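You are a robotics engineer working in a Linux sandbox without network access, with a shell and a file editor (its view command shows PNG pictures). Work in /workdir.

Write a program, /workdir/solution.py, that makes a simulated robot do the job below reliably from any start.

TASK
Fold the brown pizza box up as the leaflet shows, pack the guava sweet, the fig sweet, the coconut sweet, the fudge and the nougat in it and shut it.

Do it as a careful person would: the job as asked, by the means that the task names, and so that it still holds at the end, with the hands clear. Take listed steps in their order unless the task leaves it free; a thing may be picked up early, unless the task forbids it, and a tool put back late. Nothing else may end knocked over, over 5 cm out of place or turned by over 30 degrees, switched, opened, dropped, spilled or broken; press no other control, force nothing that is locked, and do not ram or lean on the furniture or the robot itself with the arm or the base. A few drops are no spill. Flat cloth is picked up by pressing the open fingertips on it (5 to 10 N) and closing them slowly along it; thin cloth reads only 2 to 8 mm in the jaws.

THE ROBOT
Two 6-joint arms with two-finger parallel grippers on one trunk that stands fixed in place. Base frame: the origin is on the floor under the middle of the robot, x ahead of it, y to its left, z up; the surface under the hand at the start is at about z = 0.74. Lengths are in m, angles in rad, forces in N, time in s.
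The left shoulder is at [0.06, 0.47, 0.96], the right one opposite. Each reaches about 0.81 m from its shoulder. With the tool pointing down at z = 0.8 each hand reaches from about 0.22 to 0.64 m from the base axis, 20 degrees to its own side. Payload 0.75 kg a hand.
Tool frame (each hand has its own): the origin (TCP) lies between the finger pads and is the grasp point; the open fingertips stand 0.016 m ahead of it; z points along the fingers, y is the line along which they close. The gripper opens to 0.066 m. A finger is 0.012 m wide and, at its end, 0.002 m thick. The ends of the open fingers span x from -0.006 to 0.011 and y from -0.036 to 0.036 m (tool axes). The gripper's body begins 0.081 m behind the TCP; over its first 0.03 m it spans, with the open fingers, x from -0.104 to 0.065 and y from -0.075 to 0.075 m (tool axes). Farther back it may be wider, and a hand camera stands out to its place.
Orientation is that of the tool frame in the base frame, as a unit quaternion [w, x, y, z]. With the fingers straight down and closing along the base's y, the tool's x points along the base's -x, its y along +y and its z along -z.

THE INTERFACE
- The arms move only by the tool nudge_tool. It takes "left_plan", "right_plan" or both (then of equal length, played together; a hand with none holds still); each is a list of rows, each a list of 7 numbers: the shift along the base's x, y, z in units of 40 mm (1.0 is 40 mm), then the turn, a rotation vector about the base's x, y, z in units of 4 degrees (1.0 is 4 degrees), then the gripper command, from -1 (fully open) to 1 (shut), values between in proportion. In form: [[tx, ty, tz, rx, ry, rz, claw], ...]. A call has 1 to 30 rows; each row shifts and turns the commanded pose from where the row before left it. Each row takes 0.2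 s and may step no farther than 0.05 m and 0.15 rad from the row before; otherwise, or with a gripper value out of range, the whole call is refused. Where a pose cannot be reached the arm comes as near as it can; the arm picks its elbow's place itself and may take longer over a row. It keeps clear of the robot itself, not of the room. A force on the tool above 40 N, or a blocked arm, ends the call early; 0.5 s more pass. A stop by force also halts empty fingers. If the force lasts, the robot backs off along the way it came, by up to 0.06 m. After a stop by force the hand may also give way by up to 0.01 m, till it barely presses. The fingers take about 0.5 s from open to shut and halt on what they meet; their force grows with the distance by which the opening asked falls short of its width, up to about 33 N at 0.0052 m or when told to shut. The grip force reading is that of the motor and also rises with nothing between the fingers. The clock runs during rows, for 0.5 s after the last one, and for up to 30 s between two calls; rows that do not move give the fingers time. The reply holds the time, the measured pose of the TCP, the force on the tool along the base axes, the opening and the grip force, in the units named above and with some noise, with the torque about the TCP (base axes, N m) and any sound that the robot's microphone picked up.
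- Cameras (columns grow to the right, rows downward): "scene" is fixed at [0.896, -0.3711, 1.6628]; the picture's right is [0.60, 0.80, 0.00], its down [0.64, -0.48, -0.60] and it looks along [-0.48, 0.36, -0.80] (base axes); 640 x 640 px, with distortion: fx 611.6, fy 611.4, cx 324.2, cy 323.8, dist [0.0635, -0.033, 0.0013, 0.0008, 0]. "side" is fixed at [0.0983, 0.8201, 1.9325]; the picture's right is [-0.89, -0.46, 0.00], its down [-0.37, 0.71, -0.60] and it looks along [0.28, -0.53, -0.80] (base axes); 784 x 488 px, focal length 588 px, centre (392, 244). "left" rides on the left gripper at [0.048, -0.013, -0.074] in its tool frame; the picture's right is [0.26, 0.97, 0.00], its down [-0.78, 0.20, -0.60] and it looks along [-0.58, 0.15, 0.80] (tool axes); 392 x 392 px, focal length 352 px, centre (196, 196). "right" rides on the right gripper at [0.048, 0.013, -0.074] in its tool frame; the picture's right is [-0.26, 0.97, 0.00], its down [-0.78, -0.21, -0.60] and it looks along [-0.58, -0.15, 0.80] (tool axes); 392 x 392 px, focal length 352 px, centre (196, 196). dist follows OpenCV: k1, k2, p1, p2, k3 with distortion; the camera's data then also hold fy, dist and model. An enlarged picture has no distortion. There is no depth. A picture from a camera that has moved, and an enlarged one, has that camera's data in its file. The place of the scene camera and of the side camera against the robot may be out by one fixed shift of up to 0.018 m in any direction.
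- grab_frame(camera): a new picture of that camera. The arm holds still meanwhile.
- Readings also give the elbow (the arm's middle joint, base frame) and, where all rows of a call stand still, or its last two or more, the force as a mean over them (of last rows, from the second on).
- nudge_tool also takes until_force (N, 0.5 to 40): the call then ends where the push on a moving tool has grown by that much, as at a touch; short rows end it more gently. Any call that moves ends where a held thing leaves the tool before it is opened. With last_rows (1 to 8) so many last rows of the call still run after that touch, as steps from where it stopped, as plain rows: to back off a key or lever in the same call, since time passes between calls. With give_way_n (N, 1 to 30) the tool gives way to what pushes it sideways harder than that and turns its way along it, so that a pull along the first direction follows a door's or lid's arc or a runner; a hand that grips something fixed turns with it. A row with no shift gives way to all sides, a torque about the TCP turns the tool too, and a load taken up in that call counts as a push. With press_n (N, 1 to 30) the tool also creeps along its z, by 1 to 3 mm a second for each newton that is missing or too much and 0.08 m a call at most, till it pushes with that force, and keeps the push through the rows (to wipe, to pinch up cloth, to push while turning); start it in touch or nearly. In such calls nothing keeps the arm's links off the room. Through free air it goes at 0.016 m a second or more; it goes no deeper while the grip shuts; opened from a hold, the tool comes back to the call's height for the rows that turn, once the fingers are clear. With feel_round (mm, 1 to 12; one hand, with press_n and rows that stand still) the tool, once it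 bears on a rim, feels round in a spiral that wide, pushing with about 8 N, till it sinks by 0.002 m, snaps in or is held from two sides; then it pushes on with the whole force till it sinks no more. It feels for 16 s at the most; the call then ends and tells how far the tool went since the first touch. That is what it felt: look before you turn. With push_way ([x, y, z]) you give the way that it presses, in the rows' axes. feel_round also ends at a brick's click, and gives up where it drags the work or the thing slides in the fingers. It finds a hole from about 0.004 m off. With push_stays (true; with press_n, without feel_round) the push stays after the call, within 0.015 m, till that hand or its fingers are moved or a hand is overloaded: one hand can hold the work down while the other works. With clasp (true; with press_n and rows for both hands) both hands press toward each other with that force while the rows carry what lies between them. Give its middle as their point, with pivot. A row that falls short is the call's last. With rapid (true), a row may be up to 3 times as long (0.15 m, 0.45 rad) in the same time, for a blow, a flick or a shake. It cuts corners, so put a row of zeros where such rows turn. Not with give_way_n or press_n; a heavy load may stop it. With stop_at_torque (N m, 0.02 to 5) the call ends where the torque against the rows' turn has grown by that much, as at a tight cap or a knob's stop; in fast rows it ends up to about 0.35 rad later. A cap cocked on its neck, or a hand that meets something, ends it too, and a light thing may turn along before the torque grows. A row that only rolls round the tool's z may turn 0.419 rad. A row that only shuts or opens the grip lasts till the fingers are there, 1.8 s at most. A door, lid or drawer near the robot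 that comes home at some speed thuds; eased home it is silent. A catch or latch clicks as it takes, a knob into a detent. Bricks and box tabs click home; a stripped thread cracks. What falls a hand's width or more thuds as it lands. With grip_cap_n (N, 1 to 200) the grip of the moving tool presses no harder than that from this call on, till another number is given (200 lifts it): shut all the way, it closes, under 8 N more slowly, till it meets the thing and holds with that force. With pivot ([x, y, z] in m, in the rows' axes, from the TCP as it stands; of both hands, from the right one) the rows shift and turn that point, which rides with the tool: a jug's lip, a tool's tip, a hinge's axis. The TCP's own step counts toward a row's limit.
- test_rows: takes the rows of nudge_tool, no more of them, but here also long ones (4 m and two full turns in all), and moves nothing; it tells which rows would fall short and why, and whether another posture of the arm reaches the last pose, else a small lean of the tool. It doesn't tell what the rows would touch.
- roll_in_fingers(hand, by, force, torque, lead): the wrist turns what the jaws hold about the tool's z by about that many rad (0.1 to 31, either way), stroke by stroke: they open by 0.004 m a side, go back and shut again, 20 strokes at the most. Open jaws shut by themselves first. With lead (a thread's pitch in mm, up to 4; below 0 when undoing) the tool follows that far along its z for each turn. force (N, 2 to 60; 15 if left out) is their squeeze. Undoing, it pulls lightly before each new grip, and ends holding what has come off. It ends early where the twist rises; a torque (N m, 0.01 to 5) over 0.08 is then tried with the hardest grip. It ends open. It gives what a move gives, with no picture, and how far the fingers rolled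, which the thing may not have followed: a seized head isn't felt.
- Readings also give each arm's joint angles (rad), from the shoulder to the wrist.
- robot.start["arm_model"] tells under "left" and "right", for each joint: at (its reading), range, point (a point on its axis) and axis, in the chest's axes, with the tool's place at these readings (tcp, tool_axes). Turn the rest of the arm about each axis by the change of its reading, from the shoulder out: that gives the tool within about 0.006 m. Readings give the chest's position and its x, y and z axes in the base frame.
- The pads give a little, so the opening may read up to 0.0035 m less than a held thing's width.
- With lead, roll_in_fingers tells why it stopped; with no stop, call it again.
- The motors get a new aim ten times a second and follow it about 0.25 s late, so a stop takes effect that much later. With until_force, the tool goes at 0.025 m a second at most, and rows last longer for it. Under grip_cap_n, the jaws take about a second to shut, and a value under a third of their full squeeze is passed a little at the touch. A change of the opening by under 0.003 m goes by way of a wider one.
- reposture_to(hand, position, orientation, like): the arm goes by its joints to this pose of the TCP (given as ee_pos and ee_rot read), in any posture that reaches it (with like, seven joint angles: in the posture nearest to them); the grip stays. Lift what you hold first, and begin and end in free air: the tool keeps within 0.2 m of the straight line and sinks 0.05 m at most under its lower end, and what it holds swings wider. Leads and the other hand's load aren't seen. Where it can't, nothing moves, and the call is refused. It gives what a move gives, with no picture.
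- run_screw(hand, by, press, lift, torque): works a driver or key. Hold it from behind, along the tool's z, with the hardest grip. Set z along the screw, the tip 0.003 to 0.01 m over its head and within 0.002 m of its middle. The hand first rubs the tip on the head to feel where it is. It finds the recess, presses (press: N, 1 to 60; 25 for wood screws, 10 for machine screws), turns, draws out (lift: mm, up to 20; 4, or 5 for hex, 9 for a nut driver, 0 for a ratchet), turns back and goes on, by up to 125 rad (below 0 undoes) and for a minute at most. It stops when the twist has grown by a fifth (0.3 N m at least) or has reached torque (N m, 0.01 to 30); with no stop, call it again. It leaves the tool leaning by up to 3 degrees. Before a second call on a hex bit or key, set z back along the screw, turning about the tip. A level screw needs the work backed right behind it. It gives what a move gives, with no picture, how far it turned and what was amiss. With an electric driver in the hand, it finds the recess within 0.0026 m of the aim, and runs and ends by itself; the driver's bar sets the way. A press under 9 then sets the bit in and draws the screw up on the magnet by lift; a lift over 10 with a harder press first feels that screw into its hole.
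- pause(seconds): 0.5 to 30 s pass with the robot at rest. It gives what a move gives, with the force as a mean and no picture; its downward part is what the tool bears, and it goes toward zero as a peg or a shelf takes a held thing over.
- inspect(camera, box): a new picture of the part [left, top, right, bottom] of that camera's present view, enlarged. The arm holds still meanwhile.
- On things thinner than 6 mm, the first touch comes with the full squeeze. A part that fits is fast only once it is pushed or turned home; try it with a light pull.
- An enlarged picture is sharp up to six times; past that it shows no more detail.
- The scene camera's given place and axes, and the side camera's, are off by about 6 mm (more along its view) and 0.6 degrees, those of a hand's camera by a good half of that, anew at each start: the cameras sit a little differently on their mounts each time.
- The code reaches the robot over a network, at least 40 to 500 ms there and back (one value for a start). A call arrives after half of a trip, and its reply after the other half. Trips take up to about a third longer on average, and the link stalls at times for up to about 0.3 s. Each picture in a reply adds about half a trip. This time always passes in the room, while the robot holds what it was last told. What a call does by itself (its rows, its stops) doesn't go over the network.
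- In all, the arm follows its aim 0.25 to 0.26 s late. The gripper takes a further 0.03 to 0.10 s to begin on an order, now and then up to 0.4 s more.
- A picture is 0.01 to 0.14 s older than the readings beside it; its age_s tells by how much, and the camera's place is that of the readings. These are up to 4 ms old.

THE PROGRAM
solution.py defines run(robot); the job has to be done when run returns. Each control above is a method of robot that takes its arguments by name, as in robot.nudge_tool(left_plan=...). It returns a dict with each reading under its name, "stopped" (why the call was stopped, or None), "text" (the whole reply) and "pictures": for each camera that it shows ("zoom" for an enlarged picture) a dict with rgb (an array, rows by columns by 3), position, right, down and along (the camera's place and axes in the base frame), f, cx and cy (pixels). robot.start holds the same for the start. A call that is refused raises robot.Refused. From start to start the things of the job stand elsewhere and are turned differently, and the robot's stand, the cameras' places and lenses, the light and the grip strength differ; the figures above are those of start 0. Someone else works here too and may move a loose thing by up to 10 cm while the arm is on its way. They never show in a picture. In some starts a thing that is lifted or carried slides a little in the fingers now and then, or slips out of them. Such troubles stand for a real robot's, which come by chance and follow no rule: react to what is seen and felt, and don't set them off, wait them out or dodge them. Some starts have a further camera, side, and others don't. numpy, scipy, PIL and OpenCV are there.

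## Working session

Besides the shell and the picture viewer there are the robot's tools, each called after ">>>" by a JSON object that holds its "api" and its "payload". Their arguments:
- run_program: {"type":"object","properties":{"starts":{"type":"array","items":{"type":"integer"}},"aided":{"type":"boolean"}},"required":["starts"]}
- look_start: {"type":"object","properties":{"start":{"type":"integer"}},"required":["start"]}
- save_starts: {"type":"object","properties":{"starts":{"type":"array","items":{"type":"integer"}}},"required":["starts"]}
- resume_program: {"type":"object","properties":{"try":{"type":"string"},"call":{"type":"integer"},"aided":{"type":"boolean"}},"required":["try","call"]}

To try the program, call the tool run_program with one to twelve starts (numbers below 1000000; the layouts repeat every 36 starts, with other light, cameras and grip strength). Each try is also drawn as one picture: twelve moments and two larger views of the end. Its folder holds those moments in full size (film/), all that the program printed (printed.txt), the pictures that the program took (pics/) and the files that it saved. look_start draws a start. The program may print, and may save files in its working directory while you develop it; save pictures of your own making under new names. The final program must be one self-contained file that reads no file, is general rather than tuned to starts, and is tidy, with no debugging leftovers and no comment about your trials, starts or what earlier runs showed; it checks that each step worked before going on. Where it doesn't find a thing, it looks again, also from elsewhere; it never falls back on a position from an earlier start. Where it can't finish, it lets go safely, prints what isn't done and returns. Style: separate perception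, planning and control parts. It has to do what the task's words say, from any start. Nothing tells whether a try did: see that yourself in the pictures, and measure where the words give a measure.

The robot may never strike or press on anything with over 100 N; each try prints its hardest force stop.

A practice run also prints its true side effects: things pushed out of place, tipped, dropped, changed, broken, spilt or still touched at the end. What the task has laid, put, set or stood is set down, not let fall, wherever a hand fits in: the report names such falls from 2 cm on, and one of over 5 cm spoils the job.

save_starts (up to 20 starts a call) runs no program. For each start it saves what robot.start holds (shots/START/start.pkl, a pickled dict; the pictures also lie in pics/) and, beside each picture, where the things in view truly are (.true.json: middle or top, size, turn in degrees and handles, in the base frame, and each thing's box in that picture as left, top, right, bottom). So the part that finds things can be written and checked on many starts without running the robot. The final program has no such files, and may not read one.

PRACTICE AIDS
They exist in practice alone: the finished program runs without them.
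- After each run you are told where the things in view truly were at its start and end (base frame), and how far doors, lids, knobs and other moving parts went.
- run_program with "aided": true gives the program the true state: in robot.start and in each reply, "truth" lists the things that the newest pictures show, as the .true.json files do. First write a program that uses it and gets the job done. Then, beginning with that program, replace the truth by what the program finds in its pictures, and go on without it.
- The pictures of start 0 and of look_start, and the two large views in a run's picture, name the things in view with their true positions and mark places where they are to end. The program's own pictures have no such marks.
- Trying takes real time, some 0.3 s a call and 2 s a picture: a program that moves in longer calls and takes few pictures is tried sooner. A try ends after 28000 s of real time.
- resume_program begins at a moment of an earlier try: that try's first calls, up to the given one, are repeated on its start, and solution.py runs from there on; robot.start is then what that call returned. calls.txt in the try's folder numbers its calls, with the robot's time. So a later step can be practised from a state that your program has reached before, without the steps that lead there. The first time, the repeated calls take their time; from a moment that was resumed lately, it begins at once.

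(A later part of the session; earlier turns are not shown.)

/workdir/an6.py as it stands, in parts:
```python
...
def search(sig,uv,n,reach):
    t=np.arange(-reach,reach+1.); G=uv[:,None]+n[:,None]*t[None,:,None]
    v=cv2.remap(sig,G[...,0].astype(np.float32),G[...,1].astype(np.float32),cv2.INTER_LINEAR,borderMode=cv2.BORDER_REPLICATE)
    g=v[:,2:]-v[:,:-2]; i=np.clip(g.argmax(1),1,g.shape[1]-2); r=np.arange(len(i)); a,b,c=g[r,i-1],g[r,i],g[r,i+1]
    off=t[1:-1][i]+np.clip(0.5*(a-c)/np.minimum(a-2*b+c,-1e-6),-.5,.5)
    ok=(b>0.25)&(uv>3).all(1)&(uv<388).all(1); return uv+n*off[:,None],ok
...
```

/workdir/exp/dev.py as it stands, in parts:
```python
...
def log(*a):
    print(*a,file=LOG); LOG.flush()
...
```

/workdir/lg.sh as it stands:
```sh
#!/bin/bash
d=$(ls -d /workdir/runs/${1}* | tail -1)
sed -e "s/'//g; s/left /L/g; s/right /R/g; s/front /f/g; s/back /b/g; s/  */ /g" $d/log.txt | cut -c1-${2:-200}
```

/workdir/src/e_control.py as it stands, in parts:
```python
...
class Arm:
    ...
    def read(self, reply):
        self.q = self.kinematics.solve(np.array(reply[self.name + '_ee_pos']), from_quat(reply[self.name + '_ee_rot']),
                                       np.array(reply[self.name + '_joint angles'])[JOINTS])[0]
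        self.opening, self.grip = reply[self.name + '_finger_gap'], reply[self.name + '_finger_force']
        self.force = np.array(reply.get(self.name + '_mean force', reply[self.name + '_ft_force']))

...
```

>>> {"api": "run_program", "payload": {"starts": [0,4,9,17,21,24,27,30], "aided": true}}

```text
start 0: the program ran to its end; ended at 294 s after 142 calls; force stops 2, the hardest at 43 N; side effects: none; picture: runs/017_start0/film.png
truly, at the start (base frame, m): brown pizza box middle [0.454, 0.057, 0.741], turned -173.0 degrees; guava sweet middle [0.345, 0.392, 0.753], turned -28.0 degrees; brown pizza box inside top [0.454, 0.055, 0.743], turned -173.0 degrees; fig sweet middle [0.481, 0.362, 0.754], turned 159.0 degrees; coconut sweet middle [0.449, 0.479, 0.751], turned -16.0 degrees; fudge middle [0.4, -0.388, 0.752], turned -64.0 degrees; nougat middle [0.537, -0.393, 0.752], turned 78.0 degrees; brown pizza box right back ear middle [0.354, -0.076, 0.741], turned to 0.0 degrees (shut 90.0, open 0.0); brown pizza box right side middle [0.339, 0.043, 0.741], turned to 0.0 degrees (shut 90.0, open 0.0); brown pizza box back wall middle [0.469, -0.063, 0.741], turned to -0.0 degrees (shut 90.0, open 0.0); brown pizza box right lid wing middle [0.378, -0.194, 0.741], turned to 0.0 degrees (shut 90.0, open 0.0); brown pizza box inner wall middle [0.433, 0.231, 0.741], turned to 0.0 degrees (shut 90.0, open 0.0); brown pizza box lid middle [0.483, -0.177, 0.741], turned to 0.0 degrees (shut 90.0, open 0.0); brown pizza box wall top middle [0.436, 0.204, 0.741], turned to -0.0 degrees (shut 90.0, open 0.0); brown pizza box front wall middle [0.439, 0.177, 0.741], turned to -0.0 degrees (shut 90.0, open 0.0); brown pizza box left front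 ear middle [0.554, 0.193, 0.741], turned to -0.0 degrees (shut 90.0, open 0.0)
truly, at the end (base frame, m): brown pizza box middle [0.404, 0.077, 0.741], turned -176.0 degrees; guava sweet middle [0.345, 0.392, 0.753], turned -28.0 degrees; brown pizza box inside top [0.404, 0.076, 0.743], turned -176.0 degrees; fig sweet middle [0.481, 0.362, 0.754], turned 159.0 degrees; coconut sweet middle [0.449, 0.479, 0.751], turned -16.0 degrees; fudge middle [0.4, -0.388, 0.752], turned -64.0 degrees; nougat middle [0.537, -0.393, 0.752], turned 78.0 degrees; brown pizza box inner wall middle [0.392, 0.252, 0.742], turned to 0.1 degrees (shut 90.0, open 0.0); brown pizza box wall top middle [0.394, 0.225, 0.742], turned to 0.6 degrees (shut 90.0, open 0.0); brown pizza box lid flap middle [0.428, -0.269, 0.742], turned to 0.2 degrees (shut 90.0, open 0.0); brown pizza box front wall middle [0.396, 0.198, 0.742], turned to 0.3 degrees (shut 90.0, open 0.0); brown pizza box right front ear middle [0.28, 0.192, 0.742], turned to 0.1 degrees (shut 90.0, open 0.0); brown pizza box lid middle [0.421, -0.158, 0.742], turned to -0.0 degrees (shut 90.0, open 0.0); brown pizza box right lid wing middle [0.315, -0.169, 0.742], turned to 0.3 degrees (shut 90.0, open 0.0); brown pizza box left front ear middle [0.511, 0.208, 0.742], turned to 0.0 degrees (shut 90.0, open 0.0); brown pizza box left lid wing middle [0.526, -0.154, 0.742], turned to 0.2 degrees (shut 90.0, open 0.0)
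truly, parts that move: brown pizza box right back ear turns from 90 (shut) to 0 (open) degrees: 0 at the start, 0 to 0.2 on the way, 0.2 at the end; brown pizza box right side turns from 90 (shut) to 0 (open) degrees: 0 at the start, 0 to 1.3 on the way, 0.8 at the end; brown pizza box back wall turns from 90 (shut) to 0 (open) degrees: -0 at the start, -0.1 to 0.2 on the way, 0.1 at the end; brown pizza box right lid wing turns from 90 (shut) to 0 (open) degrees: 0 at the start, 0 to 0.3 on the way, 0.3 at the end; brown pizza box inner wall turns from 90 (shut) to 0 (open) degrees: 0 at the start, 0 to 0.1 on the way, 0.1 at the end; brown pizza box lid turns from 90 (shut) to 0 (open) degrees: 0 at the start, -0.1 to 0.1 on the way, -0 at the end; brown pizza box wall top turns from 90 (shut) to 0 (open) degrees: -0 at the start, -0 to 0.8 on the way, 0.6 at the end; brown pizza box front wall turns from 90 (shut) to 0 (open) degrees: -0 at the start, -0.1 to 0.3 on the way, 0.3 at the end

start 4: the program ran to its end; ended at 308 s after 180 calls; force stops 1, the hardest at 43 N; side effects: none; picture: runs/017_start4/film.png
truly, at the start (base frame, m): brown pizza box middle [0.436, 0.158, 0.741], turned 157.0 degrees; guava sweet middle [0.529, 0.48, 0.753], turned 157.0 degrees; brown pizza box inside top [0.435, 0.156, 0.743], turned 157.0 degrees; fig sweet middle [0.327, 0.514, 0.754], turned -31.0 degrees; coconut sweet middle [0.658, 0.344, 0.751], turned -115.0 degrees; fudge middle [0.543, -0.277, 0.752], turned -166.0 degrees; nougat middle [0.645, -0.154, 0.752], turned -66.0 degrees; brown pizza box right lid wing middle [0.245, -0.022, 0.741], turned to 0.0 degrees (shut 90.0, open 0.0); brown pizza box lid middle [0.344, -0.06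, 0.741], turned to 0.0 degrees (shut 90.0, open 0.0); brown pizza box right back ear middle [0.283, 0.092, 0.741], turned to 0.0 degrees (shut 90.0, open 0.0); brown pizza box lid flap middle [0.301, -0.162, 0.741], turned to 0.0 degrees (shut 90.0, open 0.0); brown pizza box back wall middle [0.389, 0.047, 0.741], turned to -0.0 degrees (shut 90.0, open 0.0); brown pizza box left lid wing middle [0.44, -0.104, 0.741], turned to 0.0 degrees (shut 90.0, open 0.0); brown pizza box right front ear middle [0.377, 0.316, 0.741], turned to -0.0 degrees (shut 90.0, open 0.0); brown pizza box right side middle [0.33, 0.203, 0.741], turned to 0.0 degrees (shut 90.0, open 0.0); brown pizza box left back ear middle [0.496, 0.002, 0.741], turned to 0.0 degrees (shut 90.0, open 0.0)
truly, at the end (base frame, m): brown pizza box middle [0.409, 0.084, 0.741], turned -177.0 degrees; guava sweet middle [0.529, 0.48, 0.753], turned 157.0 degrees; brown pizza box inside top [0.409, 0.083, 0.743], turned -177.0 degrees; fig sweet middle [0.327, 0.514, 0.754], turned -31.0 degrees; coconut sweet middle [0.658, 0.344, 0.751], turned -115.0 degrees; fudge middle [0.543, -0.277, 0.752], turned -166.0 degrees; nougat middle [0.645, -0.154, 0.752], turned -66.0 degrees; brown pizza box inner wall middle [0.401, 0.259, 0.742], turned to -0.0 degrees (shut 90.0, open 0.0); brown pizza box lid flap middle [0.425, -0.263, 0.742], turned to 0.1 degrees (shut 90.0, open 0.0); brown pizza box wall top middle [0.403, 0.232, 0.742], turned to 0.1 degrees (shut 90.0, open 0.0); brown pizza box front wall middle [0.404, 0.205, 0.742], turned to 0.4 degrees (shut 90.0, open 0.0); brown pizza box right front ear middle [0.289, 0.201, 0.747], turned to 0.0 degrees (shut 90.0, open 0.0); brown pizza box lid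 middle [0.42, -0.152, 0.742], turned to -0.0 degrees (shut 90.0, open 0.0); brown pizza box right lid wing middle [0.315, -0.16, 0.742], turned to 0.3 degrees (shut 90.0, open 0.0); brown pizza box left front ear middle [0.519, 0.212, 0.742], turned to 0.2 degrees (shut 90.0, open 0.0); brown pizza box left lid wing middle [0.526, -0.15, 0.742], turned to 0.3 degrees (shut 90.0, open 0.0)
truly, parts that move: brown pizza box right lid wing turns from 90 (shut) to 0 (open) degrees: 0 at the start, 0 to 0.8 on the way, 0.3 at the end; brown pizza box lid turns from 90 (shut) to 0 (open) degrees: 0 at the start, -0.1 to 0.1 on the way, -0 at the end; brown pizza box right back ear turns from 90 (shut) to 0 (open) degrees: 0 at the start, 0 to 0.3 on the way, 0.3 at the end; brown pizza box lid flap turns from 90 (shut) to 0 (open) degrees: 0 at the start, 0 to 1 on the way, 0.1 at the end; brown pizza box back wall turns from 90 (shut) to 0 (open) degrees: -0 at the start, -0.2 to 0.2 on the way, 0.1 at the end; brown pizza box left lid wing turns from 90 (shut) to 0 (open) degrees: 0 at the start, 0 to 1.2 on the way, 0.3 at the end; brown pizza box right front ear turns from 90 (shut) to 0 (open) degrees: -0 at the start, -0 to 0.1 on the way, 0 at the end; brown pizza box right side turns from 90 (shut) to 0 (open) degrees: 0 at the start, 0 to 33.2 on the way, 12.2 at the end

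start 9: the program ran to its end; ended at 388 s after 178 calls; force stops 1, the hardest at 45 N; side effects: none; picture: runs/017_start9/film.png
truly, at the start (base frame, m): brown pizza box middle [0.433, 0.09, 0.741], turned 175.0 degrees; guava sweet middle [0.379, 0.387, 0.753], turned -56.0 degrees; brown pizza box inside top [0.433, 0.088, 0.743], turned 175.0 degrees; fig sweet middle [0.539, 0.345, 0.754], turned -34.0 degrees; coconut sweet middle [0.48, 0.498, 0.751], turned 0.0 degrees; fudge middle [0.36, -0.462, 0.752], turned 131.0 degrees; nougat middle [0.744, -0.281, 0.752], turned -173.0 degrees; brown pizza box right front ear middle [0.329, 0.222, 0.741], turned to -0.0 degrees (shut 90.0, open 0.0); brown pizza box front wall middle [0.444, 0.211, 0.741], turned to -0.0 degrees (shut 90.0, open 0.0); brown pizza box wall top middle [0.446, 0.238, 0.741], turned to -0.0 degrees (shut 90.0, open 0.0); brown pizza box inner wall middle [0.448, 0.265, 0.741], turned to 0.0 degrees (shut 90.0, open 0.0); brown pizza box right side middle [0.318, 0.1, 0.741], turned to 0.0 degrees (shut 90.0, open 0.0); brown pizza box right back ear middle [0.307, -0.019, 0.741], turned to 0.0 degrees (shut 90.0, open 0.0); brown pizza box right lid wing middle [0.306, -0.139, 0.741], turned to 0.0 degrees (shut 90.0, open 0.0); brown pizza box back wall middle [0.422, -0.03, 0.741], turned to -0.0 degrees (shut 90.0, open 0.0); brown pizza box left front ear middle [0.559, 0.202, 0.741], turned to -0.0 degrees (shut 90.0, open 0.0)
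truly, at the end (base frame, m): brown pizza box middle [0.419, 0.067, 0.741], turned 178.0 degrees; guava sweet middle [0.379, 0.387, 0.753], turned -56.0 degrees; brown pizza box inside top [0.419, 0.065, 0.743], turned 178.0 degrees; fig sweet middle [0.539, 0.345, 0.754], turned -34.0 degrees; coconut sweet middle [0.48, 0.498, 0.751], turned 0.0 degrees; fudge middle [0.36, -0.462, 0.752], turned 131.0 degrees; nougat middle [0.744, -0.281, 0.752], turned -173.0 degrees; brown pizza box inner wall middle [0.426, 0.241, 0.747], turned to 10.2 degrees (shut 90.0, open 0.0); brown pizza box lid flap middle [0.406, -0.28, 0.742], turned to 0.2 degrees (shut 90.0, open 0.0); brown pizza box wall top middle [0.425, 0.215, 0.742], turned to 0.9 degrees (shut 90.0, open 0.0); brown pizza box front wall middle [0.424, 0.187, 0.742], turned to 0.3 degrees (shut 90.0, open 0.0); brown pizza box right front ear middle [0.308, 0.193, 0.742], turned to 0.0 degrees (shut 90.0, open 0.0); brown pizza box lid middle [0.41, -0.169, 0.742], turned to -0.1 degrees (shut 90.0, open 0.0); brown pizza box right lid wing middle [0.305, -0.169, 0.742], turned to 0.4 degrees (shut 90.0, open 0.0); brown pizza box left front ear middle [0.539, 0.185, 0.742], turned to 0.0 degrees (shut 90.0, open 0.0); brown pizza box left lid wing middle [0.516, -0.177, 0.742], turned to 0.2 degrees (shut 90.0, open 0.0)
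truly, parts that move: brown pizza box right front ear turns from 90 (shut) to 0 (open) degrees: -0 at the start, -0 to -0 on the way, 0 at the end; brown pizza box front wall turns from 90 (shut) to 0 (open) degrees: -0 at the start, -0.3 to 0.4 on the way, 0.3 at the end; brown pizza box wall top turns from 90 (shut) to 0 (open) degrees: -0 at the start, -0 to 8.3 on the way, 0.9 at the end; brown pizza box inner wall turns from 90 (shut) to 0 (open) degrees: 0 at the start, 0 to 31 on the way, 10.2 at the end; brown pizza box right side turns from 90 (shut) to 0 (open) degrees: 0 at the start, 0 to 0.2 on the way, 0 at the end; brown pizza box right back ear turns from 90 (shut) to 0 (open) degrees: 0 at the start, 0 to 0.2 on the way, 0.2 at the end; brown pizza box right lid wing turns from 90 (shut) to 0 (open) degrees: 0 at the start, 0 to 0.4 on the way, 0.4 at the end; brown pizza box back wall turns from 90 (shut) to 0 (open) degrees: -0 at the start, -0.1 to 0.2 on the way, 0.1 at the end

start 17: the program ran to its end; ended at 325 s after 155 calls; force stops 0; side effects: none; picture: runs/017_start17/film.png
truly, at the start (base frame, m): brown pizza box middle [0.432, 0.068, 0.741], turned -179.0 degrees; guava sweet middle [0.324, 0.336, 0.753], turned -68.0 degrees; brown pizza box inside top [0.432, 0.066, 0.743], turned -179.0 degrees; fig sweet middle [0.67, 0.281, 0.754], turned 24.0 degrees; coconut sweet middle [0.441, 0.438, 0.751], turned 33.0 degrees; fudge middle [0.42, -0.486, 0.752], turned 167.0 degrees; nougat middle [0.561, -0.375, 0.752], turned -139.0 degrees; brown pizza box right lid wing middle [0.331, -0.174, 0.741], turned to 0.0 degrees (shut 90.0, open 0.0); brown pizza box right back ear middle [0.319, -0.055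, 0.741], turned to 0.0 degrees (shut 90.0, open 0.0); brown pizza box right front ear middle [0.314, 0.188, 0.741], turned to -0.0 degrees (shut 90.0, open 0.0); brown pizza box wall top middle [0.429, 0.216, 0.741], turned to -0.0 degrees (shut 90.0, open 0.0); brown pizza box inner wall middle [0.428, 0.243, 0.741], turned to 0.0 degrees (shut 90.0, open 0.0); brown pizza box lid middle [0.437, -0.169, 0.741], turned to 0.0 degrees (shut 90.0, open 0.0); brown pizza box front wall middle [0.429, 0.188, 0.741], turned to -0.0 degrees (shut 90.0, open 0.0); brown pizza box back wall middle [0.434, -0.053, 0.741], turned to -0.0 degrees (shut 90.0, open 0.0); brown pizza box right side middle [0.316, 0.065, 0.741], turned to 0.0 degrees (shut 90.0, open 0.0)
truly, at the end (base frame, m): brown pizza box middle [0.415, 0.071, 0.741], turned -179.0 degrees; guava sweet middle [0.324, 0.336, 0.753], turned -68.0 degrees; brown pizza box inside top [0.415, 0.069, 0.743], turned -179.0 degrees; fig sweet middle [0.67, 0.281, 0.754], turned 24.0 degrees; coconut sweet middle [0.441, 0.438, 0.751], turned 33.0 degrees; fudge middle [0.42, -0.486, 0.752], turned 167.0 degrees; nougat middle [0.561, -0.375, 0.752], turned -139.0 degrees; brown pizza box inner wall middle [0.411, 0.246, 0.742], turned to 0.7 degrees (shut 90.0, open 0.0); brown pizza box lid flap middle [0.421, -0.277, 0.742], turned to 0.1 degrees (shut 90.0, open 0.0); brown pizza box wall top middle [0.412, 0.219, 0.742], turned to 0.8 degrees (shut 90.0, open 0.0); brown pizza box front wall middle [0.412, 0.191, 0.742], turned to 0.2 degrees (shut 90.0, open 0.0); brown pizza box right front ear middle [0.297, 0.191, 0.744], turned to 0.1 degrees (shut 90.0, open 0.0); brown pizza box lid middle [0.419,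 -0.166, 0.742], turned to -0.1 degrees (shut 90.0, open 0.0); brown pizza box right lid wing middle [0.313, -0.171, 0.742], turned to 0.3 degrees (shut 90.0, open 0.0); brown pizza box left front ear middle [0.528, 0.195, 0.745], turned to 0.0 degrees (shut 90.0, open 0.0); brown pizza box left lid wing middle [0.524, -0.167, 0.747], turned to 17.0 degrees (shut 90.0, open 0.0)
truly, parts that move: brown pizza box right lid wing turns from 90 (shut) to 0 (open) degrees: 0 at the start, 0 to 0.5 on the way, 0.3 at the end; brown pizza box right back ear turns from 90 (shut) to 0 (open) degrees: 0 at the start, 0 to 0.5 on the way, 0.5 at the end; brown pizza box right front ear turns from 90 (shut) to 0 (open) degrees: -0 at the start, -0 to 0.2 on the way, 0.1 at the end; brown pizza box wall top turns from 90 (shut) to 0 (open) degrees: -0 at the start, -0.4 to 13.1 on the way, 0.8 at the end; brown pizza box inner wall turns from 90 (shut) to 0 (open) degrees: 0 at the start, -0.5 to 12.4 on the way, 0.7 at the end; brown pizza box lid turns from 90 (shut) to 0 (open) degrees: 0 at the start, -0.1 to 0.7 on the way, -0.1 at the end; brown pizza box front wall turns from 90 (shut) to 0 (open) degrees: -0 at the start, -0 to 5.7 on the way, 0.2 at the end; brown pizza box back wall turns from 90 (shut) to 0 (open) degrees: -0 at the start, -0.9 to 0.2 on the way, 0.1 at the end

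start 21: the program ran to its end; ended at 279 s after 143 calls; force stops 3, the hardest at 49 N; side effects: none; picture: runs/017_start21/film.png
truly, at the start (base frame, m): brown pizza box middle [0.378, 0.045, 0.741], turned 177.0 degrees; guava sweet middle [0.395, 0.319, 0.753], turned 160.0 degrees; brown pizza box inside top [0.378, 0.043, 0.743], turned 177.0 degrees; fig sweet middle [0.641, 0.31, 0.754], turned 119.0 degrees; coconut sweet middle [0.6, 0.223, 0.751], turned 162.0 degrees; fudge middle [0.325, -0.486, 0.752], turned -142.0 degrees; nougat middle [0.581, -0.479, 0.752], turned 166.0 degrees; brown pizza box lid middle [0.366, -0.191, 0.741], turned to 0.0 degrees (shut 90.0, open 0.0); brown pizza box left lid wing middle [0.471, -0.2, 0.741], turned to 0.0 degrees (shut 90.0, open 0.0); brown pizza box back wall middle [0.372, -0.076, 0.741], turned to -0.0 degrees (shut 90.0, open 0.0); brown pizza box right lid wing middle [0.26, -0.189, 0.741], turned to 0.0 degrees (shut 90.0, open 0.0); brown pizza box lid flap middle [0.36, -0.302, 0.741], turned to 0.0 degrees (shut 90.0, open 0.0); brown pizza box left back ear middle [0.487, -0.081, 0.741], turned to 0.0 degrees (shut 90.0, open 0.0); brown pizza box right front ear middle [0.268, 0.173, 0.741], turned to -0.0 degrees (shut 90.0, open 0.0); brown pizza box right back ear middle [0.256, -0.07, 0.741], turned to 0.0 degrees (shut 90.0, open 0.0); brown pizza box front wall middle [0.384, 0.165, 0.741], turned to -0.0 degrees (shut 90.0, open 0.0)
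truly, at the end (base frame, m): brown pizza box middle [0.403, 0.072, 0.741], turned 175.0 degrees; guava sweet middle [0.395, 0.319, 0.753], turned 160.0 degrees; brown pizza box inside top [0.403, 0.07, 0.743], turned 175.0 degrees; fig sweet middle [0.641, 0.31, 0.754], turned 119.0 degrees; coconut sweet middle [0.6, 0.223, 0.751], turned 162.0 degrees; fudge middle [0.325, -0.486, 0.752], turned -142.0 degrees; nougat middle [0.581, -0.479, 0.752], turned 166.0 degrees; brown pizza box lid flap middle [0.375, -0.273, 0.747], turned to 14.9 degrees (shut 90.0, open 0.0); brown pizza box inner wall middle [0.418, 0.247, 0.742], turned to 0.0 degrees (shut 90.0, open 0.0); brown pizza box wall top middle [0.415, 0.22, 0.742], turned to 0.2 degrees (shut 90.0, open 0.0); brown pizza box front wall middle [0.413, 0.192, 0.742], turned to 0.5 degrees (shut 90.0, open 0.0); brown pizza box right front ear middle [0.298, 0.203, 0.742], turned to 0.0 degrees (shut 90.0, open 0.0); brown pizza box lid middle [0.384, -0.163, 0.742], turned to -0.1 degrees (shut 90.0, open 0.0); brown pizza box right lid wing middle [0.279, -0.158, 0.742], turned to 0.7 degrees (shut 90.0, open 0.0); brown pizza box left front ear middle [0.528, 0.185, 0.742], turned to 0.0 degrees (shut 90.0, open 0.0); brown pizza box left lid wing middle [0.489, -0.175, 0.742], turned to 0.9 degrees (shut 90.0, open 0.0)
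truly, parts that move: brown pizza box lid turns from 90 (shut) to 0 (open) degrees: 0 at the start, -0.1 to 0.2 on the way, -0.1 at the end; brown pizza box left lid wing turns from 90 (shut) to 0 (open) degrees: 0 at the start, 0 to 1 on the way, 0.9 at the end; brown pizza box back wall turns from 90 (shut) to 0 (open) degrees: -0 at the start, -0.2 to 0.1 on the way, 0.1 at the end; brown pizza box right lid wing turns from 90 (shut) to 0 (open) degrees: 0 at the start, 0 to 0.8 on the way, 0.7 at the end; brown pizza box lid flap turns from 90 (shut) to 0 (open) degrees: 0 at the start, 0 to 40.6 on the way, 14.9 at the end; brown pizza box left back ear turns from 90 (shut) to 0 (open) degrees: 0 at the start, 0 to 0.1 on the way, 0 at the end; brown pizza box right front ear turns from 90 (shut) to 0 (open) degrees: -0 at the start, -0 to 0.1 on the way, 0 at the end; brown pizza box right back ear turns from 90 (shut) to 0 (open) degrees: 0 at the start, 0 to 0.4 on the way, 0.4 at the end

start 24: the program ran to its end; ended at 320 s after 189 calls; force stops 0; side effects: none; picture: runs/017_start24/film.png
truly, at the start (base frame, m): brown pizza box middle [0.428, 0.067, 0.741], turned 156.0 degrees; guava sweet middle [0.348, 0.291, 0.753], turned -148.0 degrees; brown pizza box inside top [0.427, 0.066, 0.743], turned 156.0 degrees; fig sweet middle [0.638, 0.283, 0.754], turned -86.0 degrees; coconut sweet middle [0.518, 0.377, 0.751], turned -144.0 degrees; fudge middle [0.313, -0.415, 0.752], turned -51.0 degrees; nougat middle [0.514, -0.437, 0.752], turned 17.0 degrees; brown pizza box lid middle [0.333, -0.149, 0.741], turned to 0.0 degrees (shut 90.0, open 0.0); brown pizza box back wall middle [0.379, -0.043, 0.741], turned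 to -0.0 degrees (shut 90.0, open 0.0); brown pizza box inner wall middle [0.498, 0.228, 0.741], turned to 0.0 degrees (shut 90.0, open 0.0); brown pizza box right lid wing middle [0.235, -0.11, 0.741], turned to 0.0 degrees (shut 90.0, open 0.0); brown pizza box wall top middle [0.488, 0.203, 0.741], turned to -0.0 degrees (shut 90.0, open 0.0); brown pizza box right back ear middle [0.274, 0.004, 0.741], turned to 0.0 degrees (shut 90.0, open 0.0); brown pizza box left lid wing middle [0.429, -0.195, 0.741], turned to 0.0 degrees (shut 90.0, open 0.0); brown pizza box right front ear middle [0.371, 0.226, 0.741], turned to -0.0 degrees (shut 90.0, open 0.0); brown pizza box front wall middle [0.477, 0.178, 0.741], turned to -0.0 degrees (shut 90.0, open 0.0)
truly, at the end (base frame, m): brown pizza box middle [0.399, 0.071, 0.741], turned 173.0 degrees; guava sweet middle [0.341, 0.301, 0.753], turned -156.0 degrees; brown pizza box inside top [0.399, 0.069, 0.743], turned 173.0 degrees; fig sweet middle [0.638, 0.283, 0.754], turned -86.0 degrees; coconut sweet middle [0.518, 0.377, 0.751], turned -144.0 degrees; fudge middle [0.313, -0.415, 0.752], turned -51.0 degrees; nougat middle [0.514, -0.437, 0.752], turned 17.0 degrees; brown pizza box inner wall middle [0.421, 0.244, 0.746], turned to 9.0 degrees (shut 90.0, open 0.0); brown pizza box lid flap middle [0.356, -0.274, 0.742], turned to 0.3 degrees (shut 90.0, open 0.0); brown pizza box wall top middle [0.418, 0.218, 0.742], turned to 1.1 degrees (shut 90.0, open 0.0); brown pizza box front wall middle [0.414, 0.19, 0.742], turned to 0.0 degrees (shut 90.0, open 0.0); brown pizza box right front ear middle [0.3, 0.206, 0.742], turned to 0.1 degrees (shut 90.0, open 0.0); brown pizza box lid middle [0.37,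 -0.164, 0.741], turned to -0.0 degrees (shut 90.0, open 0.0); brown pizza box right lid wing middle [0.265, -0.154, 0.742], turned to 0.5 degrees (shut 90.0, open 0.0); brown pizza box left front ear middle [0.529, 0.178, 0.742], turned to -0.0 degrees (shut 90.0, open 0.0); brown pizza box left lid wing middle [0.475, -0.18, 0.742], turned to 0.6 degrees (shut 90.0, open 0.0)
truly, parts that move: brown pizza box lid turns from 90 (shut) to 0 (open) degrees: 0 at the start, 0 to 0.1 on the way, -0 at the end; brown pizza box back wall turns from 90 (shut) to 0 (open) degrees: -0 at the start, -0.2 to 0.2 on the way, 0.1 at the end; brown pizza box inner wall turns from 90 (shut) to 0 (open) degrees: 0 at the start, 0 to 29.9 on the way, 9 at the end; brown pizza box right lid wing turns from 90 (shut) to 0 (open) degrees: 0 at the start, 0 to 0.8 on the way, 0.5 at the end; brown pizza box wall top turns from 90 (shut) to 0 (open) degrees: -0 at the start, -0 to 9.3 on the way, 1.1 at the end; brown pizza box right back ear turns from 90 (shut) to 0 (open) degrees: 0 at the start, 0 to 0.1 on the way, 0.1 at the end; brown pizza box left lid wing turns from 90 (shut) to 0 (open) degrees: 0 at the start, 0 to 0.6 on the way, 0.6 at the end; brown pizza box right front ear turns from 90 (shut) to 0 (open) degrees: -0 at the start, -0 to 0.1 on the way, 0.1 at the end

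start 27: the program ran to its end; ended at 318 s after 191 calls; force stops 0; side effects: none; picture: runs/017_start27/film.png
truly, at the start (base frame, m): brown pizza box middle [0.424, 0.071, 0.741], turned -168.0 degrees; guava sweet middle [0.403, 0.412, 0.753], turned -15.0 degrees; brown pizza box inside top [0.424, 0.069, 0.743], turned -168.0 degrees; fig sweet middle [0.555, 0.354, 0.754], turned -85.0 degrees; coconut sweet middle [0.682, 0.355, 0.751], turned -150.0 degrees; fudge middle [0.47, -0.369, 0.752], turned -141.0 degrees; nougat middle [0.661, -0.326, 0.752], turned -27.0 degrees; brown pizza box right lid wing middle [0.37, -0.185, 0.741], turned to 0.0 degrees (shut 90.0, open 0.0); brown pizza box lid middle [0.472, -0.16, 0.741], turned to 0.0 degrees (shut 90.0, open 0.0); brown pizza box right back ear middle [0.336, -0.071, 0.741], turned to 0.0 degrees (shut 90.0, open 0.0); brown pizza box back wall middle [0.449, -0.047, 0.741], turned to -0.0 degrees (shut 90.0, open 0.0); brown pizza box lid flap middle [0.495, -0.269, 0.741], turned to 0.0 degrees (shut 90.0, open 0.0); brown pizza box left lid wing middle [0.577, -0.142, 0.741], turned to 0.0 degrees (shut 90.0, open 0.0); brown pizza box left back ear middle [0.562, -0.023, 0.741], turned to 0.0 degrees (shut 90.0, open 0.0); brown pizza box right side middle [0.311, 0.047, 0.741], turned to 0.0 degrees (shut 90.0, open 0.0); brown pizza box left side middle [0.537, 0.095, 0.741], turned to 0.0 degrees (shut 90.0, open 0.0)
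truly, at the end (base frame, m): brown pizza box middle [0.42, 0.07, 0.741], turned 180.0 degrees; guava sweet middle [0.403, 0.412, 0.753], turned -15.0 degrees; brown pizza box inside top [0.42, 0.068, 0.743], turned 180.0 degrees; fig sweet middle [0.555, 0.354, 0.754], turned -85.0 degrees; coconut sweet middle [0.682, 0.355, 0.751], turned -150.0 degrees; fudge middle [0.47, -0.369, 0.752], turned -141.0 degrees; nougat middle [0.661, -0.326, 0.752], turned -27.0 degrees; brown pizza box lid flap middle [0.418, -0.277, 0.746], turned to 13.7 degrees (shut 90.0, open 0.0); brown pizza box inner wall middle [0.42, 0.245, 0.742], turned to -0.0 degrees (shut 90.0, open 0.0); brown pizza box wall top middle [0.42, 0.218, 0.742], turned to 0.1 degrees (shut 90.0, open 0.0); brown pizza box front wall middle [0.42, 0.19, 0.742], turned to 0.3 degrees (shut 90.0, open 0.0); brown pizza box right front ear middle [0.305, 0.193, 0.742], turned to 0.2 degrees (shut 90.0, open 0.0); brown pizza box lid middle [0.419, -0.167, 0.742], turned to -0.1 degrees (shut 90.0, open 0.0); brown pizza box right lid wing middle [0.313, -0.169, 0.742], turned to 0.5 degrees (shut 90.0, open 0.0); brown pizza box left front ear middle [0.536, 0.192, 0.742], turned to 0.2 degrees (shut 90.0, open 0.0); brown pizza box left lid wing middle [0.525, -0.17, 0.742], turned to 0.4 degrees (shut 90.0, open 0.0)
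truly, parts that move: brown pizza box right lid wing turns from 90 (shut) to 0 (open) degrees: 0 at the start, 0 to 0.7 on the way, 0.5 at the end; brown pizza box lid turns from 90 (shut) to 0 (open) degrees: 0 at the start, -0.1 to 0.1 on the way, -0.1 at the end; brown pizza box right back ear turns from 90 (shut) to 0 (open) degrees: 0 at the start, 0 to 0.5 on the way, 0.5 at the end; brown pizza box back wall turns from 90 (shut) to 0 (open) degrees: -0 at the start, -0.1 to 0.1 on the way, 0.1 at the end; brown pizza box lid flap turns from 90 (shut) to 0 (open) degrees: 0 at the start, 0 to 38.1 on the way, 13.7 at the end; brown pizza box left lid wing turns from 90 (shut) to 0 (open) degrees: 0 at the start, 0 to 0.5 on the way, 0.4 at the end; brown pizza box left back ear turns from 90 (shut) to 0 (open) degrees: 0 at the start, 0 to 0.4 on the way, 0.3 at the end; brown pizza box right side turns from 90 (shut) to 0 (open) degrees: 0 at the start, 0 to 0.4 on the way, 0.4 at the end

start 30: the program ran to its end; ended at 302 s after 145 calls; force stops 0; side effects: none; picture: runs/017_start30/film.png
truly, at the start (base frame, m): brown pizza box middle [0.34, 0.019, 0.741], turned -178.0 degrees; guava sweet middle [0.309, 0.355, 0.753], turned -172.0 degrees; brown pizza box inside top [0.34, 0.017, 0.743], turned -178.0 degrees; fig sweet middle [0.333, 0.448, 0.754], turned -75.0 degrees; coconut sweet middle [0.545, 0.314, 0.751], turned -12.0 degrees; fudge middle [0.355, -0.457, 0.752], turned -75.0 degrees; nougat middle [0.451, -0.381, 0.752], turned -135.0 degrees; brown pizza box inner wall middle [0.335, 0.194, 0.741], turned to 0.0 degrees (shut 90.0, open 0.0); brown pizza box wall top middle [0.336, 0.167, 0.741],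 turned to -0.0 degrees (shut 90.0, open 0.0); brown pizza box front wall middle [0.337, 0.14, 0.741], turned to -0.0 degrees (shut 90.0, open 0.0); brown pizza box left front ear middle [0.452, 0.144, 0.741], turned to -0.0 degrees (shut 90.0, open 0.0); brown pizza box back wall middle [0.343, -0.102, 0.741], turned to -0.0 degrees (shut 90.0, open 0.0); brown pizza box lid middle [0.346, -0.217, 0.741], turned to 0.0 degrees (shut 90.0, open 0.0); brown pizza box right back ear middle [0.228, -0.104, 0.741], turned to 0.0 degrees (shut 90.0, open 0.0); brown pizza box right lid wing middle [0.241, -0.223, 0.741], turned to 0.0 degrees (shut 90.0, open 0.0); brown pizza box right front ear middle [0.221, 0.138, 0.741], turned to -0.0 degrees (shut 90.0, open 0.0)
truly, at the end (base frame, m): brown pizza box middle [0.424, 0.067, 0.741], turned 178.0 degrees; guava sweet middle [0.309, 0.355, 0.753], turned -172.0 degrees; brown pizza box inside top [0.424, 0.066, 0.743], turned 178.0 degrees; fig sweet middle [0.333, 0.448, 0.754], turned -75.0 degrees; coconut sweet middle [0.545, 0.314, 0.751], turned -12.0 degrees; fudge middle [0.355, -0.457, 0.752], turned -75.0 degrees; nougat middle [0.451, -0.381, 0.752], turned -135.0 degrees; brown pizza box inner wall middle [0.429, 0.242, 0.746], turned to 9.0 degrees (shut 90.0, open 0.0); brown pizza box lid flap middle [0.414, -0.28, 0.742], turned to 0.3 degrees (shut 90.0, open 0.0); brown pizza box wall top middle [0.428, 0.216, 0.742], turned to 1.1 degrees (shut 90.0, open 0.0); brown pizza box front wall middle [0.427, 0.188, 0.742], turned to 0.2 degrees (shut 90.0, open 0.0); brown pizza box right front ear middle [0.312, 0.193, 0.742], turned to 0.1 degrees (shut 90.0, open 0.0); brown pizza box lid middle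 [0.417, -0.169, 0.742], turned to -0.1 degrees (shut 90.0, open 0.0); brown pizza box right lid wing middle [0.312, -0.169, 0.746], turned to 14.2 degrees (shut 90.0, open 0.0); brown pizza box left front ear middle [0.543, 0.187, 0.742], turned to 0.2 degrees (shut 90.0, open 0.0); brown pizza box left lid wing middle [0.523, -0.175, 0.742], turned to 0.5 degrees (shut 90.0, open 0.0)
truly, parts that move: brown pizza box inner wall turns from 90 (shut) to 0 (open) degrees: 0 at the start, 0 to 29.7 on the way, 9 at the end; brown pizza box wall top turns from 90 (shut) to 0 (open) degrees: -0 at the start, -0 to 9.7 on the way, 1.1 at the end; brown pizza box front wall turns from 90 (shut) to 0 (open) degrees: -0 at the start, -0.3 to 0.2 on the way, 0.2 at the end; brown pizza box left front ear turns from 90 (shut) to 0 (open) degrees: -0 at the start, -0 to 0.2 on the way, 0.2 at the end; brown pizza box back wall turns from 90 (shut) to 0 (open) degrees: -0 at the start, -0.2 to 0.2 on the way, 0.1 at the end; brown pizza box lid turns from 90 (shut) to 0 (open) degrees: 0 at the start, -0.1 to 0.2 on the way, -0.1 at the end; brown pizza box right back ear turns from 90 (shut) to 0 (open) degrees: 0 at the start, 0 to 0.2 on the way, 0.2 at the end; brown pizza box right lid wing turns from 90 (shut) to 0 (open) degrees: 0 at the start, 0 to 37.2 on the way, 14.2 at the end
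```

```bash
cd /workdir; for k in 0 4 9 17 21 24 27 30; do grep -h -A1 CALIBRATED runs/017_start$k/log.txt | cut -c1-95 | tr '\n' ' '; echo; done; grep -h "TEXT\|STOPPED" runs/017_start*/log.txt | sed 's/#[0-9]*//; s/[0-9.]\+/N/g' | sort | uniq -c | sort -rn | cut -c1-330 | head; grep -h PROBE runs/017_start*/log.txt | head -6 | cut -c1-900
```

```text
CALIBRATED 454.7 51.1 739.6 186.2 agree 2128/2420 #27 t33 [454.  57. 741.] -173.0  {} F [ 1.  - [0.2 0.6 0.3 0.2 0.4 0.1 0.3 0.7 0.2 0.2 0.4 0.5 0.3 1.5 0.2 0.9 0.7 0.5] 
CALIBRATED 437.5 153.8 739.9 156.5 agree 2036/2505 #27 t33 [436. 158. 741.] 157.0  {} F [-2.2   [0.2 0.5 0.3 0.4 0.5 0.7 0.3 0.5 0.4 0.2 0.3 0.8 0.4 0.7 0.3 0.5 0.3 0.6] 
CALIBRATED 428.5 93.8 739.6 175.4 agree 2277/2444 #27 t47 [433.  90. 741.] 175.0  {} F [-1.2  0 [0.2 0.4 0.3 0.2 0.4 0.2 0.2 0.2 0.4 0.1 0.2 0.2 0.4 0.2 0.3 0.2 0.2 0.4] 
CALIBRATED 431.7 71.6 740.2 181.9 agree 2198/2419 #27 t36 [432.  68. 741.] -179.0  {} F [ 1.2 - [0.2 0.2 0.3 0.2 0.4 0.2 0.4 0.7 0.6 0.2 1.1 0.2 0.8 0.5 0.8 0.3 0.4 0.2] 
CALIBRATED 384.6 39.6 738.6 176.6 agree 2227/2479 #27 t31 [378.  45. 741.] 177.0  {} F [-1.   0 [0.2 0.2 0.2 0.3 0.6 0.2 0.3 0.3 0.4 0.2 0.2 0.6 0.4 0.1 0.9 0.2 0.3 0.7] 
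CALIBRATED 425.1 68.4 739.8 156.7 agree 2088/2553 #27 t33 [428.  67. 741.] 156.0  {} F [ 1.2  0 [0.4 0.3 0.8 0.2 0.4 0.3 0.5 0.4 0.4 0.3 0.3 0.3 0.4 0.4 0.7 0.3 0.6 0.3] 
CALIBRATED 422.3 72.3 739.2 192.1 agree 2172/2460 #27 t32 [424.  71. 741.] -168.0  {} F [ 1.3 - [0.4 0.6 0.2 0.2 0.2 0.2 0.3 0.7 0.3 0.2 0.5 0.6 0.7 0.8 0.3 0.5 0.6 0.9] 
CALIBRATED 334.2 22.9 738.7 182.5 agree 2309/2528 #27 t35 [340.  19. 741.] -178.0  {} F [ 1.  - [0.2 0.3 0.2 0.2 0.2 0.4 0.2 0.5 0.3 0.1 0.3 0.4 0.3 0.2 0.2 0.2 0.5 0.3] 
      8 TEXT  taken
      4 TEXT  stops so far: N, the hardest at N N
      4 STOPPED  stopped in row N (right hand): the force on the tool passed its limit at N N (the readings are from after the stop); the commanded pose is now the measured one
      3 TEXT  stopped in row N (right hand): the force on the tool passed its limit at N N (the readings are from after the stop); the commanded pose is now the measured one
      3 TEXT  stopped in row N (left hand): the force on the tool passed its limit at N N (the readings are from after the stop); the commanded pose is now the measured one
      3 STOPPED  stopped in row N (left hand): the force on the tool passed its limit at N N (the readings are from after the stop); the commanded pose is now the measured one
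PROBE 0 0 0.300:every row is in reach 0.285:every row is in reach 0.270:every row is in reach 0.255:every row is in reach 0.240:left hand would fall short: row 1 (row 1: the arm would meet the robot's body; short by 0.019 m and 0.0 rad; no clear posture reaches the last pose from here; it does with the tool turned by [0.035, 0.262, 0.0] rad about the base axes)
PROBE 0 20 0.300:every row is in reach 0.285:every row is in reach 0.270:every row is in reach 0.255:every row is in reach 0.240:left hand would fall short: row 1 (row 1: the arm would meet the robot's body; short by 0.018 m and 0.017 rad;
PROBE -15 0 0.300:every row is in reach 0.285:every row is in reach 0.270:every row is in reach 0.255:every row is in reach 0.240:left hand would fall short: row 1 (row 1: the arm would meet the robot's body; short by 0.029 m and 0.017 rad;
PROBE -15 20 0.300:every row is in reach 0.285:every row is in reach 0.270:every row is in reach 0.255:every row is in reach 0.240:left hand would fall short: row 1 (row 1: the arm would meet the robot's body; short by 0.023 m and 0.017 rad;
PROBE 30 0 0.300:every row is in reach 0.285:every row is in reach 0.270:every row is in reach 0.255:every row is in reach 0.240:every row is in reach
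PROBE 30 20 0.300:every row is in reach 0.285:every row is in reach 0.270:every row is in reach 0.255:every row is in reach 0.240:every row is in reach
```

```bash
cd /workdir; ./lg.sh 017_start27 135 | grep -v "PROBE\|^ pre\|TEXT" | sed -e 's/F \[[^]]*\] \[[^]]*\] gap/gap/; s/t[0-9]* \[[^]]*\]//' | sed -n 6,62p
```

```text
 torque -1.256716546166067
 squeeze Ltips [-83.1 -31.2 0.5] [-140. -31.2 -1.9] err [ 0. -1.2 -2.7] grip 12.7 F [ 3.5 -2.7 16.2]
 rolled Ltips [-93. -33. 0.8] [-93. -33. 0.8] err [ 12.4 -3.1 -14.7] grip 26.0 F [ 2.2 4.5 11.5]
 #40  -175.0 {} gap 0.0 66.0
RESULT kind 0 Lside try 0 moved -7.3 -0.5 -0.2 agree 112/116 | #43  -175.0 {} gap
 torque -3.736830738682482
 squeeze Ltips [-80.8 -31.6 0.5] [-139.8 -31.7 -1.9] err [ 1.3 -1.6 -2.7] grip 12.4 F [-12.8 12.1 15.8]
 rolled Ltips [-82.1 -33.8 0.7] [-111.6 -33.6 14.9] err [ 9.5 -3.7 -8.2] grip 0.0 F [-2.6 5.7 12.6]
 #50  -174.0 {} gap 32.7 66.0
RESULT kind 0 Lside try 1 moved -0.3 -0.1 0.8 agree 115/116 | #53  -174.0 {} gap 66
 squeeze Ltips [ 0.3 -156.7 4.5] [ 0.4 -194.5 -1.9] err [ 0.5 -5.6 -4.4] grip 7.8 F [ -0.3 -16.1 0.2]
 lifted Ltips [ -0.6 -149.5 36.5] [ -0.5 -188.4 29.4] err [-0.5 0.7 2.1] grip 5.5 F [ 4.4 -11.3 -1.9]
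 #62  -175.0 {wall top: 11.6, fwall: 7.4, inner wall: 10.8} gap 39.6 39.9
RESULT kind 1 wall top try 0 moved -1.8 0.9 -0.1 agree 90/94 | #65  -175.0 {} gap
 squeeze Ltips [ 3.2 -149.5 6.1] [ 3. -195.3 -1.8] err [ 3. -2.4 -3.6] grip 4.1 F [ 0.4 -8.9 0.4]
 lifted Ltips [ 1.6 -134.4 41.5] [ 1.4 -177.1 33.1] err [ 1.5 10. 5.7] grip 0.0 F [ 0.9 -0.9 -4.3]
 #73  -175.0 {} gap 43.5 39.9
RESULT kind 1 wall top try 1 moved -1.5 0.1 -0.2 agree 90/93 | #76  -175.0 {} gap 6
 squeeze Rtips [-123.7 264.9 1.7] [-83.4 264.9 4.9] err [-3.2 3. -1. ] grip 7.7 F [-13.9 0.5 5.1]
 lifted Rtips [-103.2 257.2 16.5] [-75.8 257.6 19.8] err [11.5 -4.5 -6.2] grip 0.0 F [-11. -2.6 -3. ]
 #84  -176.0 {} gap 39.3 27.6
RESULT kind 2 Llid wing try 0 moved -1.2 2.2 -1.2 agree 139/161 | #87  -176.0 {} F [ 1.7 -4.8 25.2] [ 1.8 1.4 -0.6]
 squeeze Rtips [-123.8 265.7 1.6] [-86.7 265.5 4.4] err [-4.9 3.6 -1.4] grip 6.5 F [-22.2 -2.5 3.9]
 lifted Rtips [-103.1 257.6 18.6] [-79.8 258. 21.3] err [11.2 -4.2 -4.2] grip 0.1 F [-5.5 -2.3 -3.5]
 #95  -177.0 {} gap 39.3 23.4
RESULT kind 2 Llid wing try 1 moved -1.6 1.2 -1.1 agree 136/159 | #98  -177.0 {} F [ 0.9 -3.1 24.4] [-4.6 -2.4 -1. 
 torque -5.214422354281087
 squeeze Rtips [ 0.1 368. -0.9] [ 0. 311.1 1.4] err [ 0.1 0.2 -1.4] grip 12.8 F [ 3.4 1. 23.8]
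 rolled Rtips [ 0.3 360.1 23.2] [ 0.1 313.8 2.6] err [ 0.2 2.6 -1.2] grip 9.2 F [ 4.6 5.7 25.9]
 #106  -177.0 {lid flap: 38.1} gap 63.9 50.7
RESULT kind 0 lid flap try 0 moved -1.8 -4.0 -0.0 agree 44/51 | #109  -177.0 {lid flap: 13.8} F [-0.4 -0.8 -0.3] [ 
after drag moved 4.1 1.9 0.8 agree 453/487 | #116  -179.0 {lid flap: 13.8} gap 65
 squeeze Rtips [ 75.2 263.4 6. ] [125.7 263.5 1.5] err [ 0.1 1.3 -0.6] grip 4.2 F [11. 0.9 0.7]
 lifted Rtips [ 65.3 260.3 36.3] [ 96.5 259.8 32.3] err [-15.1 -2.1 9.5] grip 0.1 F [-1. -0.5 -4.5]
 #124  -179.0 {lid flap: 13.8} gap 38.7 31.5
RESULT kind 1 Rlid wing try 0 moved 0.9 -2.4 0.5 agree 140/156 | #127  -179.0 {lid flap: 13.8} F [ 2.9 -4.2 23.4] [
 squeeze Rtips [ 71.9 263.2 6.3] [126.9 263.1 1.2] err [-1. 1.2 -0.6] grip 3.8 F [9.4 0.4 0.1]
 lifted Rtips [ 61.1 260.3 37.3] [ 94.1 259.9 32.8] err [-16.1 -1.9 10.1] grip 0.0 F [ 0.2 -0.8 -3.7]
 #135  -179.0 {lid flap: 13.7} gap 38.7 33.3
RESULT kind 1 Rlid wing try 1 moved 0.6 -2.1 0.3 agree 134/160 | #138  -179.0 {lid flap: 13.7} F [ 4.4 -6.3 23.2] [
 squeeze Ltips [136.6 -34.3 0.2] [ 96.6 -34.2 3.4] err [ 3.7 -4. -2.7] grip 5.7 F [11.2 -6. 1.7]
 lifted Ltips [ 98.8 -29.7 37.4] [ 98.8 -29.7 37.4] err [-13.6 0.4 8.4] grip 4.4 F [ 1.4 -0.6 -3.7]
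 #146  -179.0 {lid flap: 13.7} gap 0.0 39.6
RESULT kind 2 Rside try 0 moved -2.5 4.5 -0.7 agree 113/121 | #149  -179.0 {lid flap: 13.7} F [-0.5 2.9 -1. ] [ 5.5
 squeeze Ltips [137.1 -32.7 -0.1] [ 99.4 -32.3 2.9] err [ 5.4 -2.4 -3.1] grip 5.3 F [13.1 -4.1 1.1]
 lifted Ltips [103.6 -29.5 36.9] [ 95.2 -29.7 37.8] err [-14.2 0.4 8.5] grip 0.0 F [-0.2 -0.5 -2.9]
 #157  180.0 {lid flap: 13.7} gap 8.4 39.6
RESULT kind 2 Rside try 1 moved -3.0 4.3 -0.8 agree 113/123 | #160  180.0 {lid flap: 13.7} F [-0.1 2.4 -0.3] [ 4.7 
```

```bash
cd /workdir; cat > t7.py <<'E'
import re,glob,sys
rows=[]
for f in sorted(glob.glob('runs/%s_start*/log.txt'%sys.argv[1])):
    L=open(f).read().split('\n'); cur={}
    for i,l in enumerate(L):
        t=l.strip().split(' ')[0]
        if t in('press','squeeze','rolled','lifted'):
            n=[float(v) for v in re.findall(r'-?\d+\.\d*',l)]; cur[t]=n
        if t=='torque': cur['tq']=float(l.split()[1])
        if l.startswith('RESULT'):
            m=re.match(r'RESULT kind (\d) (.*) try (\d)',l); name=m[2] if m[2]!='wall top' else 'inner wall'
            a=re.search(r"'%s': ([\d.]+)"%name,l); s=cur['squeeze']; p=cur['press']
            if m[1]=='0': rows.append('%s %-14s %s set %4s  press z %4.1f %4.1f tq %4.1f | sq z %4.1f %4.1f gap %4.1f grip %4.1f Fz %2.0f'%(m[1],m[2],f.split('start')[1][:2],a[1] if a else '',*sorted([p[2],p[5]]),cur['tq'],*sorted([s[2],s[5]]),max(abs(s[0]-s[3]),abs(s[1]-s[4])),s[9],s[12]))
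            else: rows.append('%s %-14s %s'%(m[1],m[2],a[1] if a else '-'))
print('\n'.join(r for r in sorted(rows) if r[0]=='0'))
import collections
print(collections.Counter(r for r in sorted(rows) if r[0]!='0'))
E
python3 t7.py 017
```

```text
0 left lid wing  17 set  5.3  press z -0.6  2.2 tq -0.9 | sq z -0.2  2.2 gap 55.9 grip 12.4 Fz 19
0 left lid wing  17 set 17.1  press z -0.6  2.1 tq  4.3 | sq z -0.1  2.3 gap 57.0 grip 14.7 Fz 19
0 left lid wing  4/ set       press z -2.9  0.3 tq -6.7 | sq z -2.1  0.6 gap 58.6 grip 13.7 Fz 17
0 left lid wing  4/ set       press z -3.0  0.1 tq -9.3 | sq z -2.3  0.2 gap 58.2 grip 13.7 Fz 17
0 left side      27 set       press z -2.8  0.1 tq -1.3 | sq z -1.9  0.5 gap 56.9 grip 12.7 Fz 16
0 left side      27 set       press z -2.9 -0.0 tq -3.7 | sq z -1.9  0.5 gap 59.0 grip 12.4 Fz 16
0 lid flap       21 set  4.4  press z -1.4  1.1 tq -5.2 | sq z -1.1  1.2 gap 56.1 grip 12.1 Fz 23
0 lid flap       27 set 13.8  press z -1.8  1.0 tq -5.2 | sq z -0.9  1.4 gap 56.9 grip 12.8 Fz 24
0 right lid wing 24 set       press z -0.2  2.7 tq -9.7 | sq z  0.0  2.5 gap 56.8 grip 10.8 Fz 28
0 right lid wing 24 set       press z -0.4  2.5 tq -10.6 | sq z  0.1  2.6 gap 55.3 grip 14.6 Fz 28
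0 right lid wing 30 set 14.2  press z -0.1  2.5 tq 11.2 | sq z  0.0  2.2 gap 55.2 grip 14.5 Fz 28
0 right side     17 set  4.9  press z -1.7  1.0 tq -9.7 | sq z -1.3  1.0 gap 53.4 grip 12.6 Fz 26
0 wall top       24 set  8.9  press z  0.4  3.3 tq  9.5 | sq z  0.6  3.0 gap 55.3 grip 14.2 Fz 27
0 wall top       30 set  8.9  press z -1.6  1.2 tq  9.2 | sq z -1.0  1.4 gap 53.2 grip 11.9 Fz 24
0 wall top       9/ set 10.2  press z -0.5  2.5 tq 10.7 | sq z -0.2  2.1 gap 54.1 grip  3.6 Fz 22
Counter({'1 left lid wing  -': 8, '1 right side     -': 8, '2 left side      -': 8, '2 lid flap       -': 8, '1 lid flap       -': 4, '1 right lid wing -': 4, '2 left lid wing  -': 4, '2 right lid wing -': 4, '2 right side     -': 4, '2 wall top       -': 4, '1 left side      -': 3, '1 wall top       -': 2, '1 left side      8.7': 1})
```

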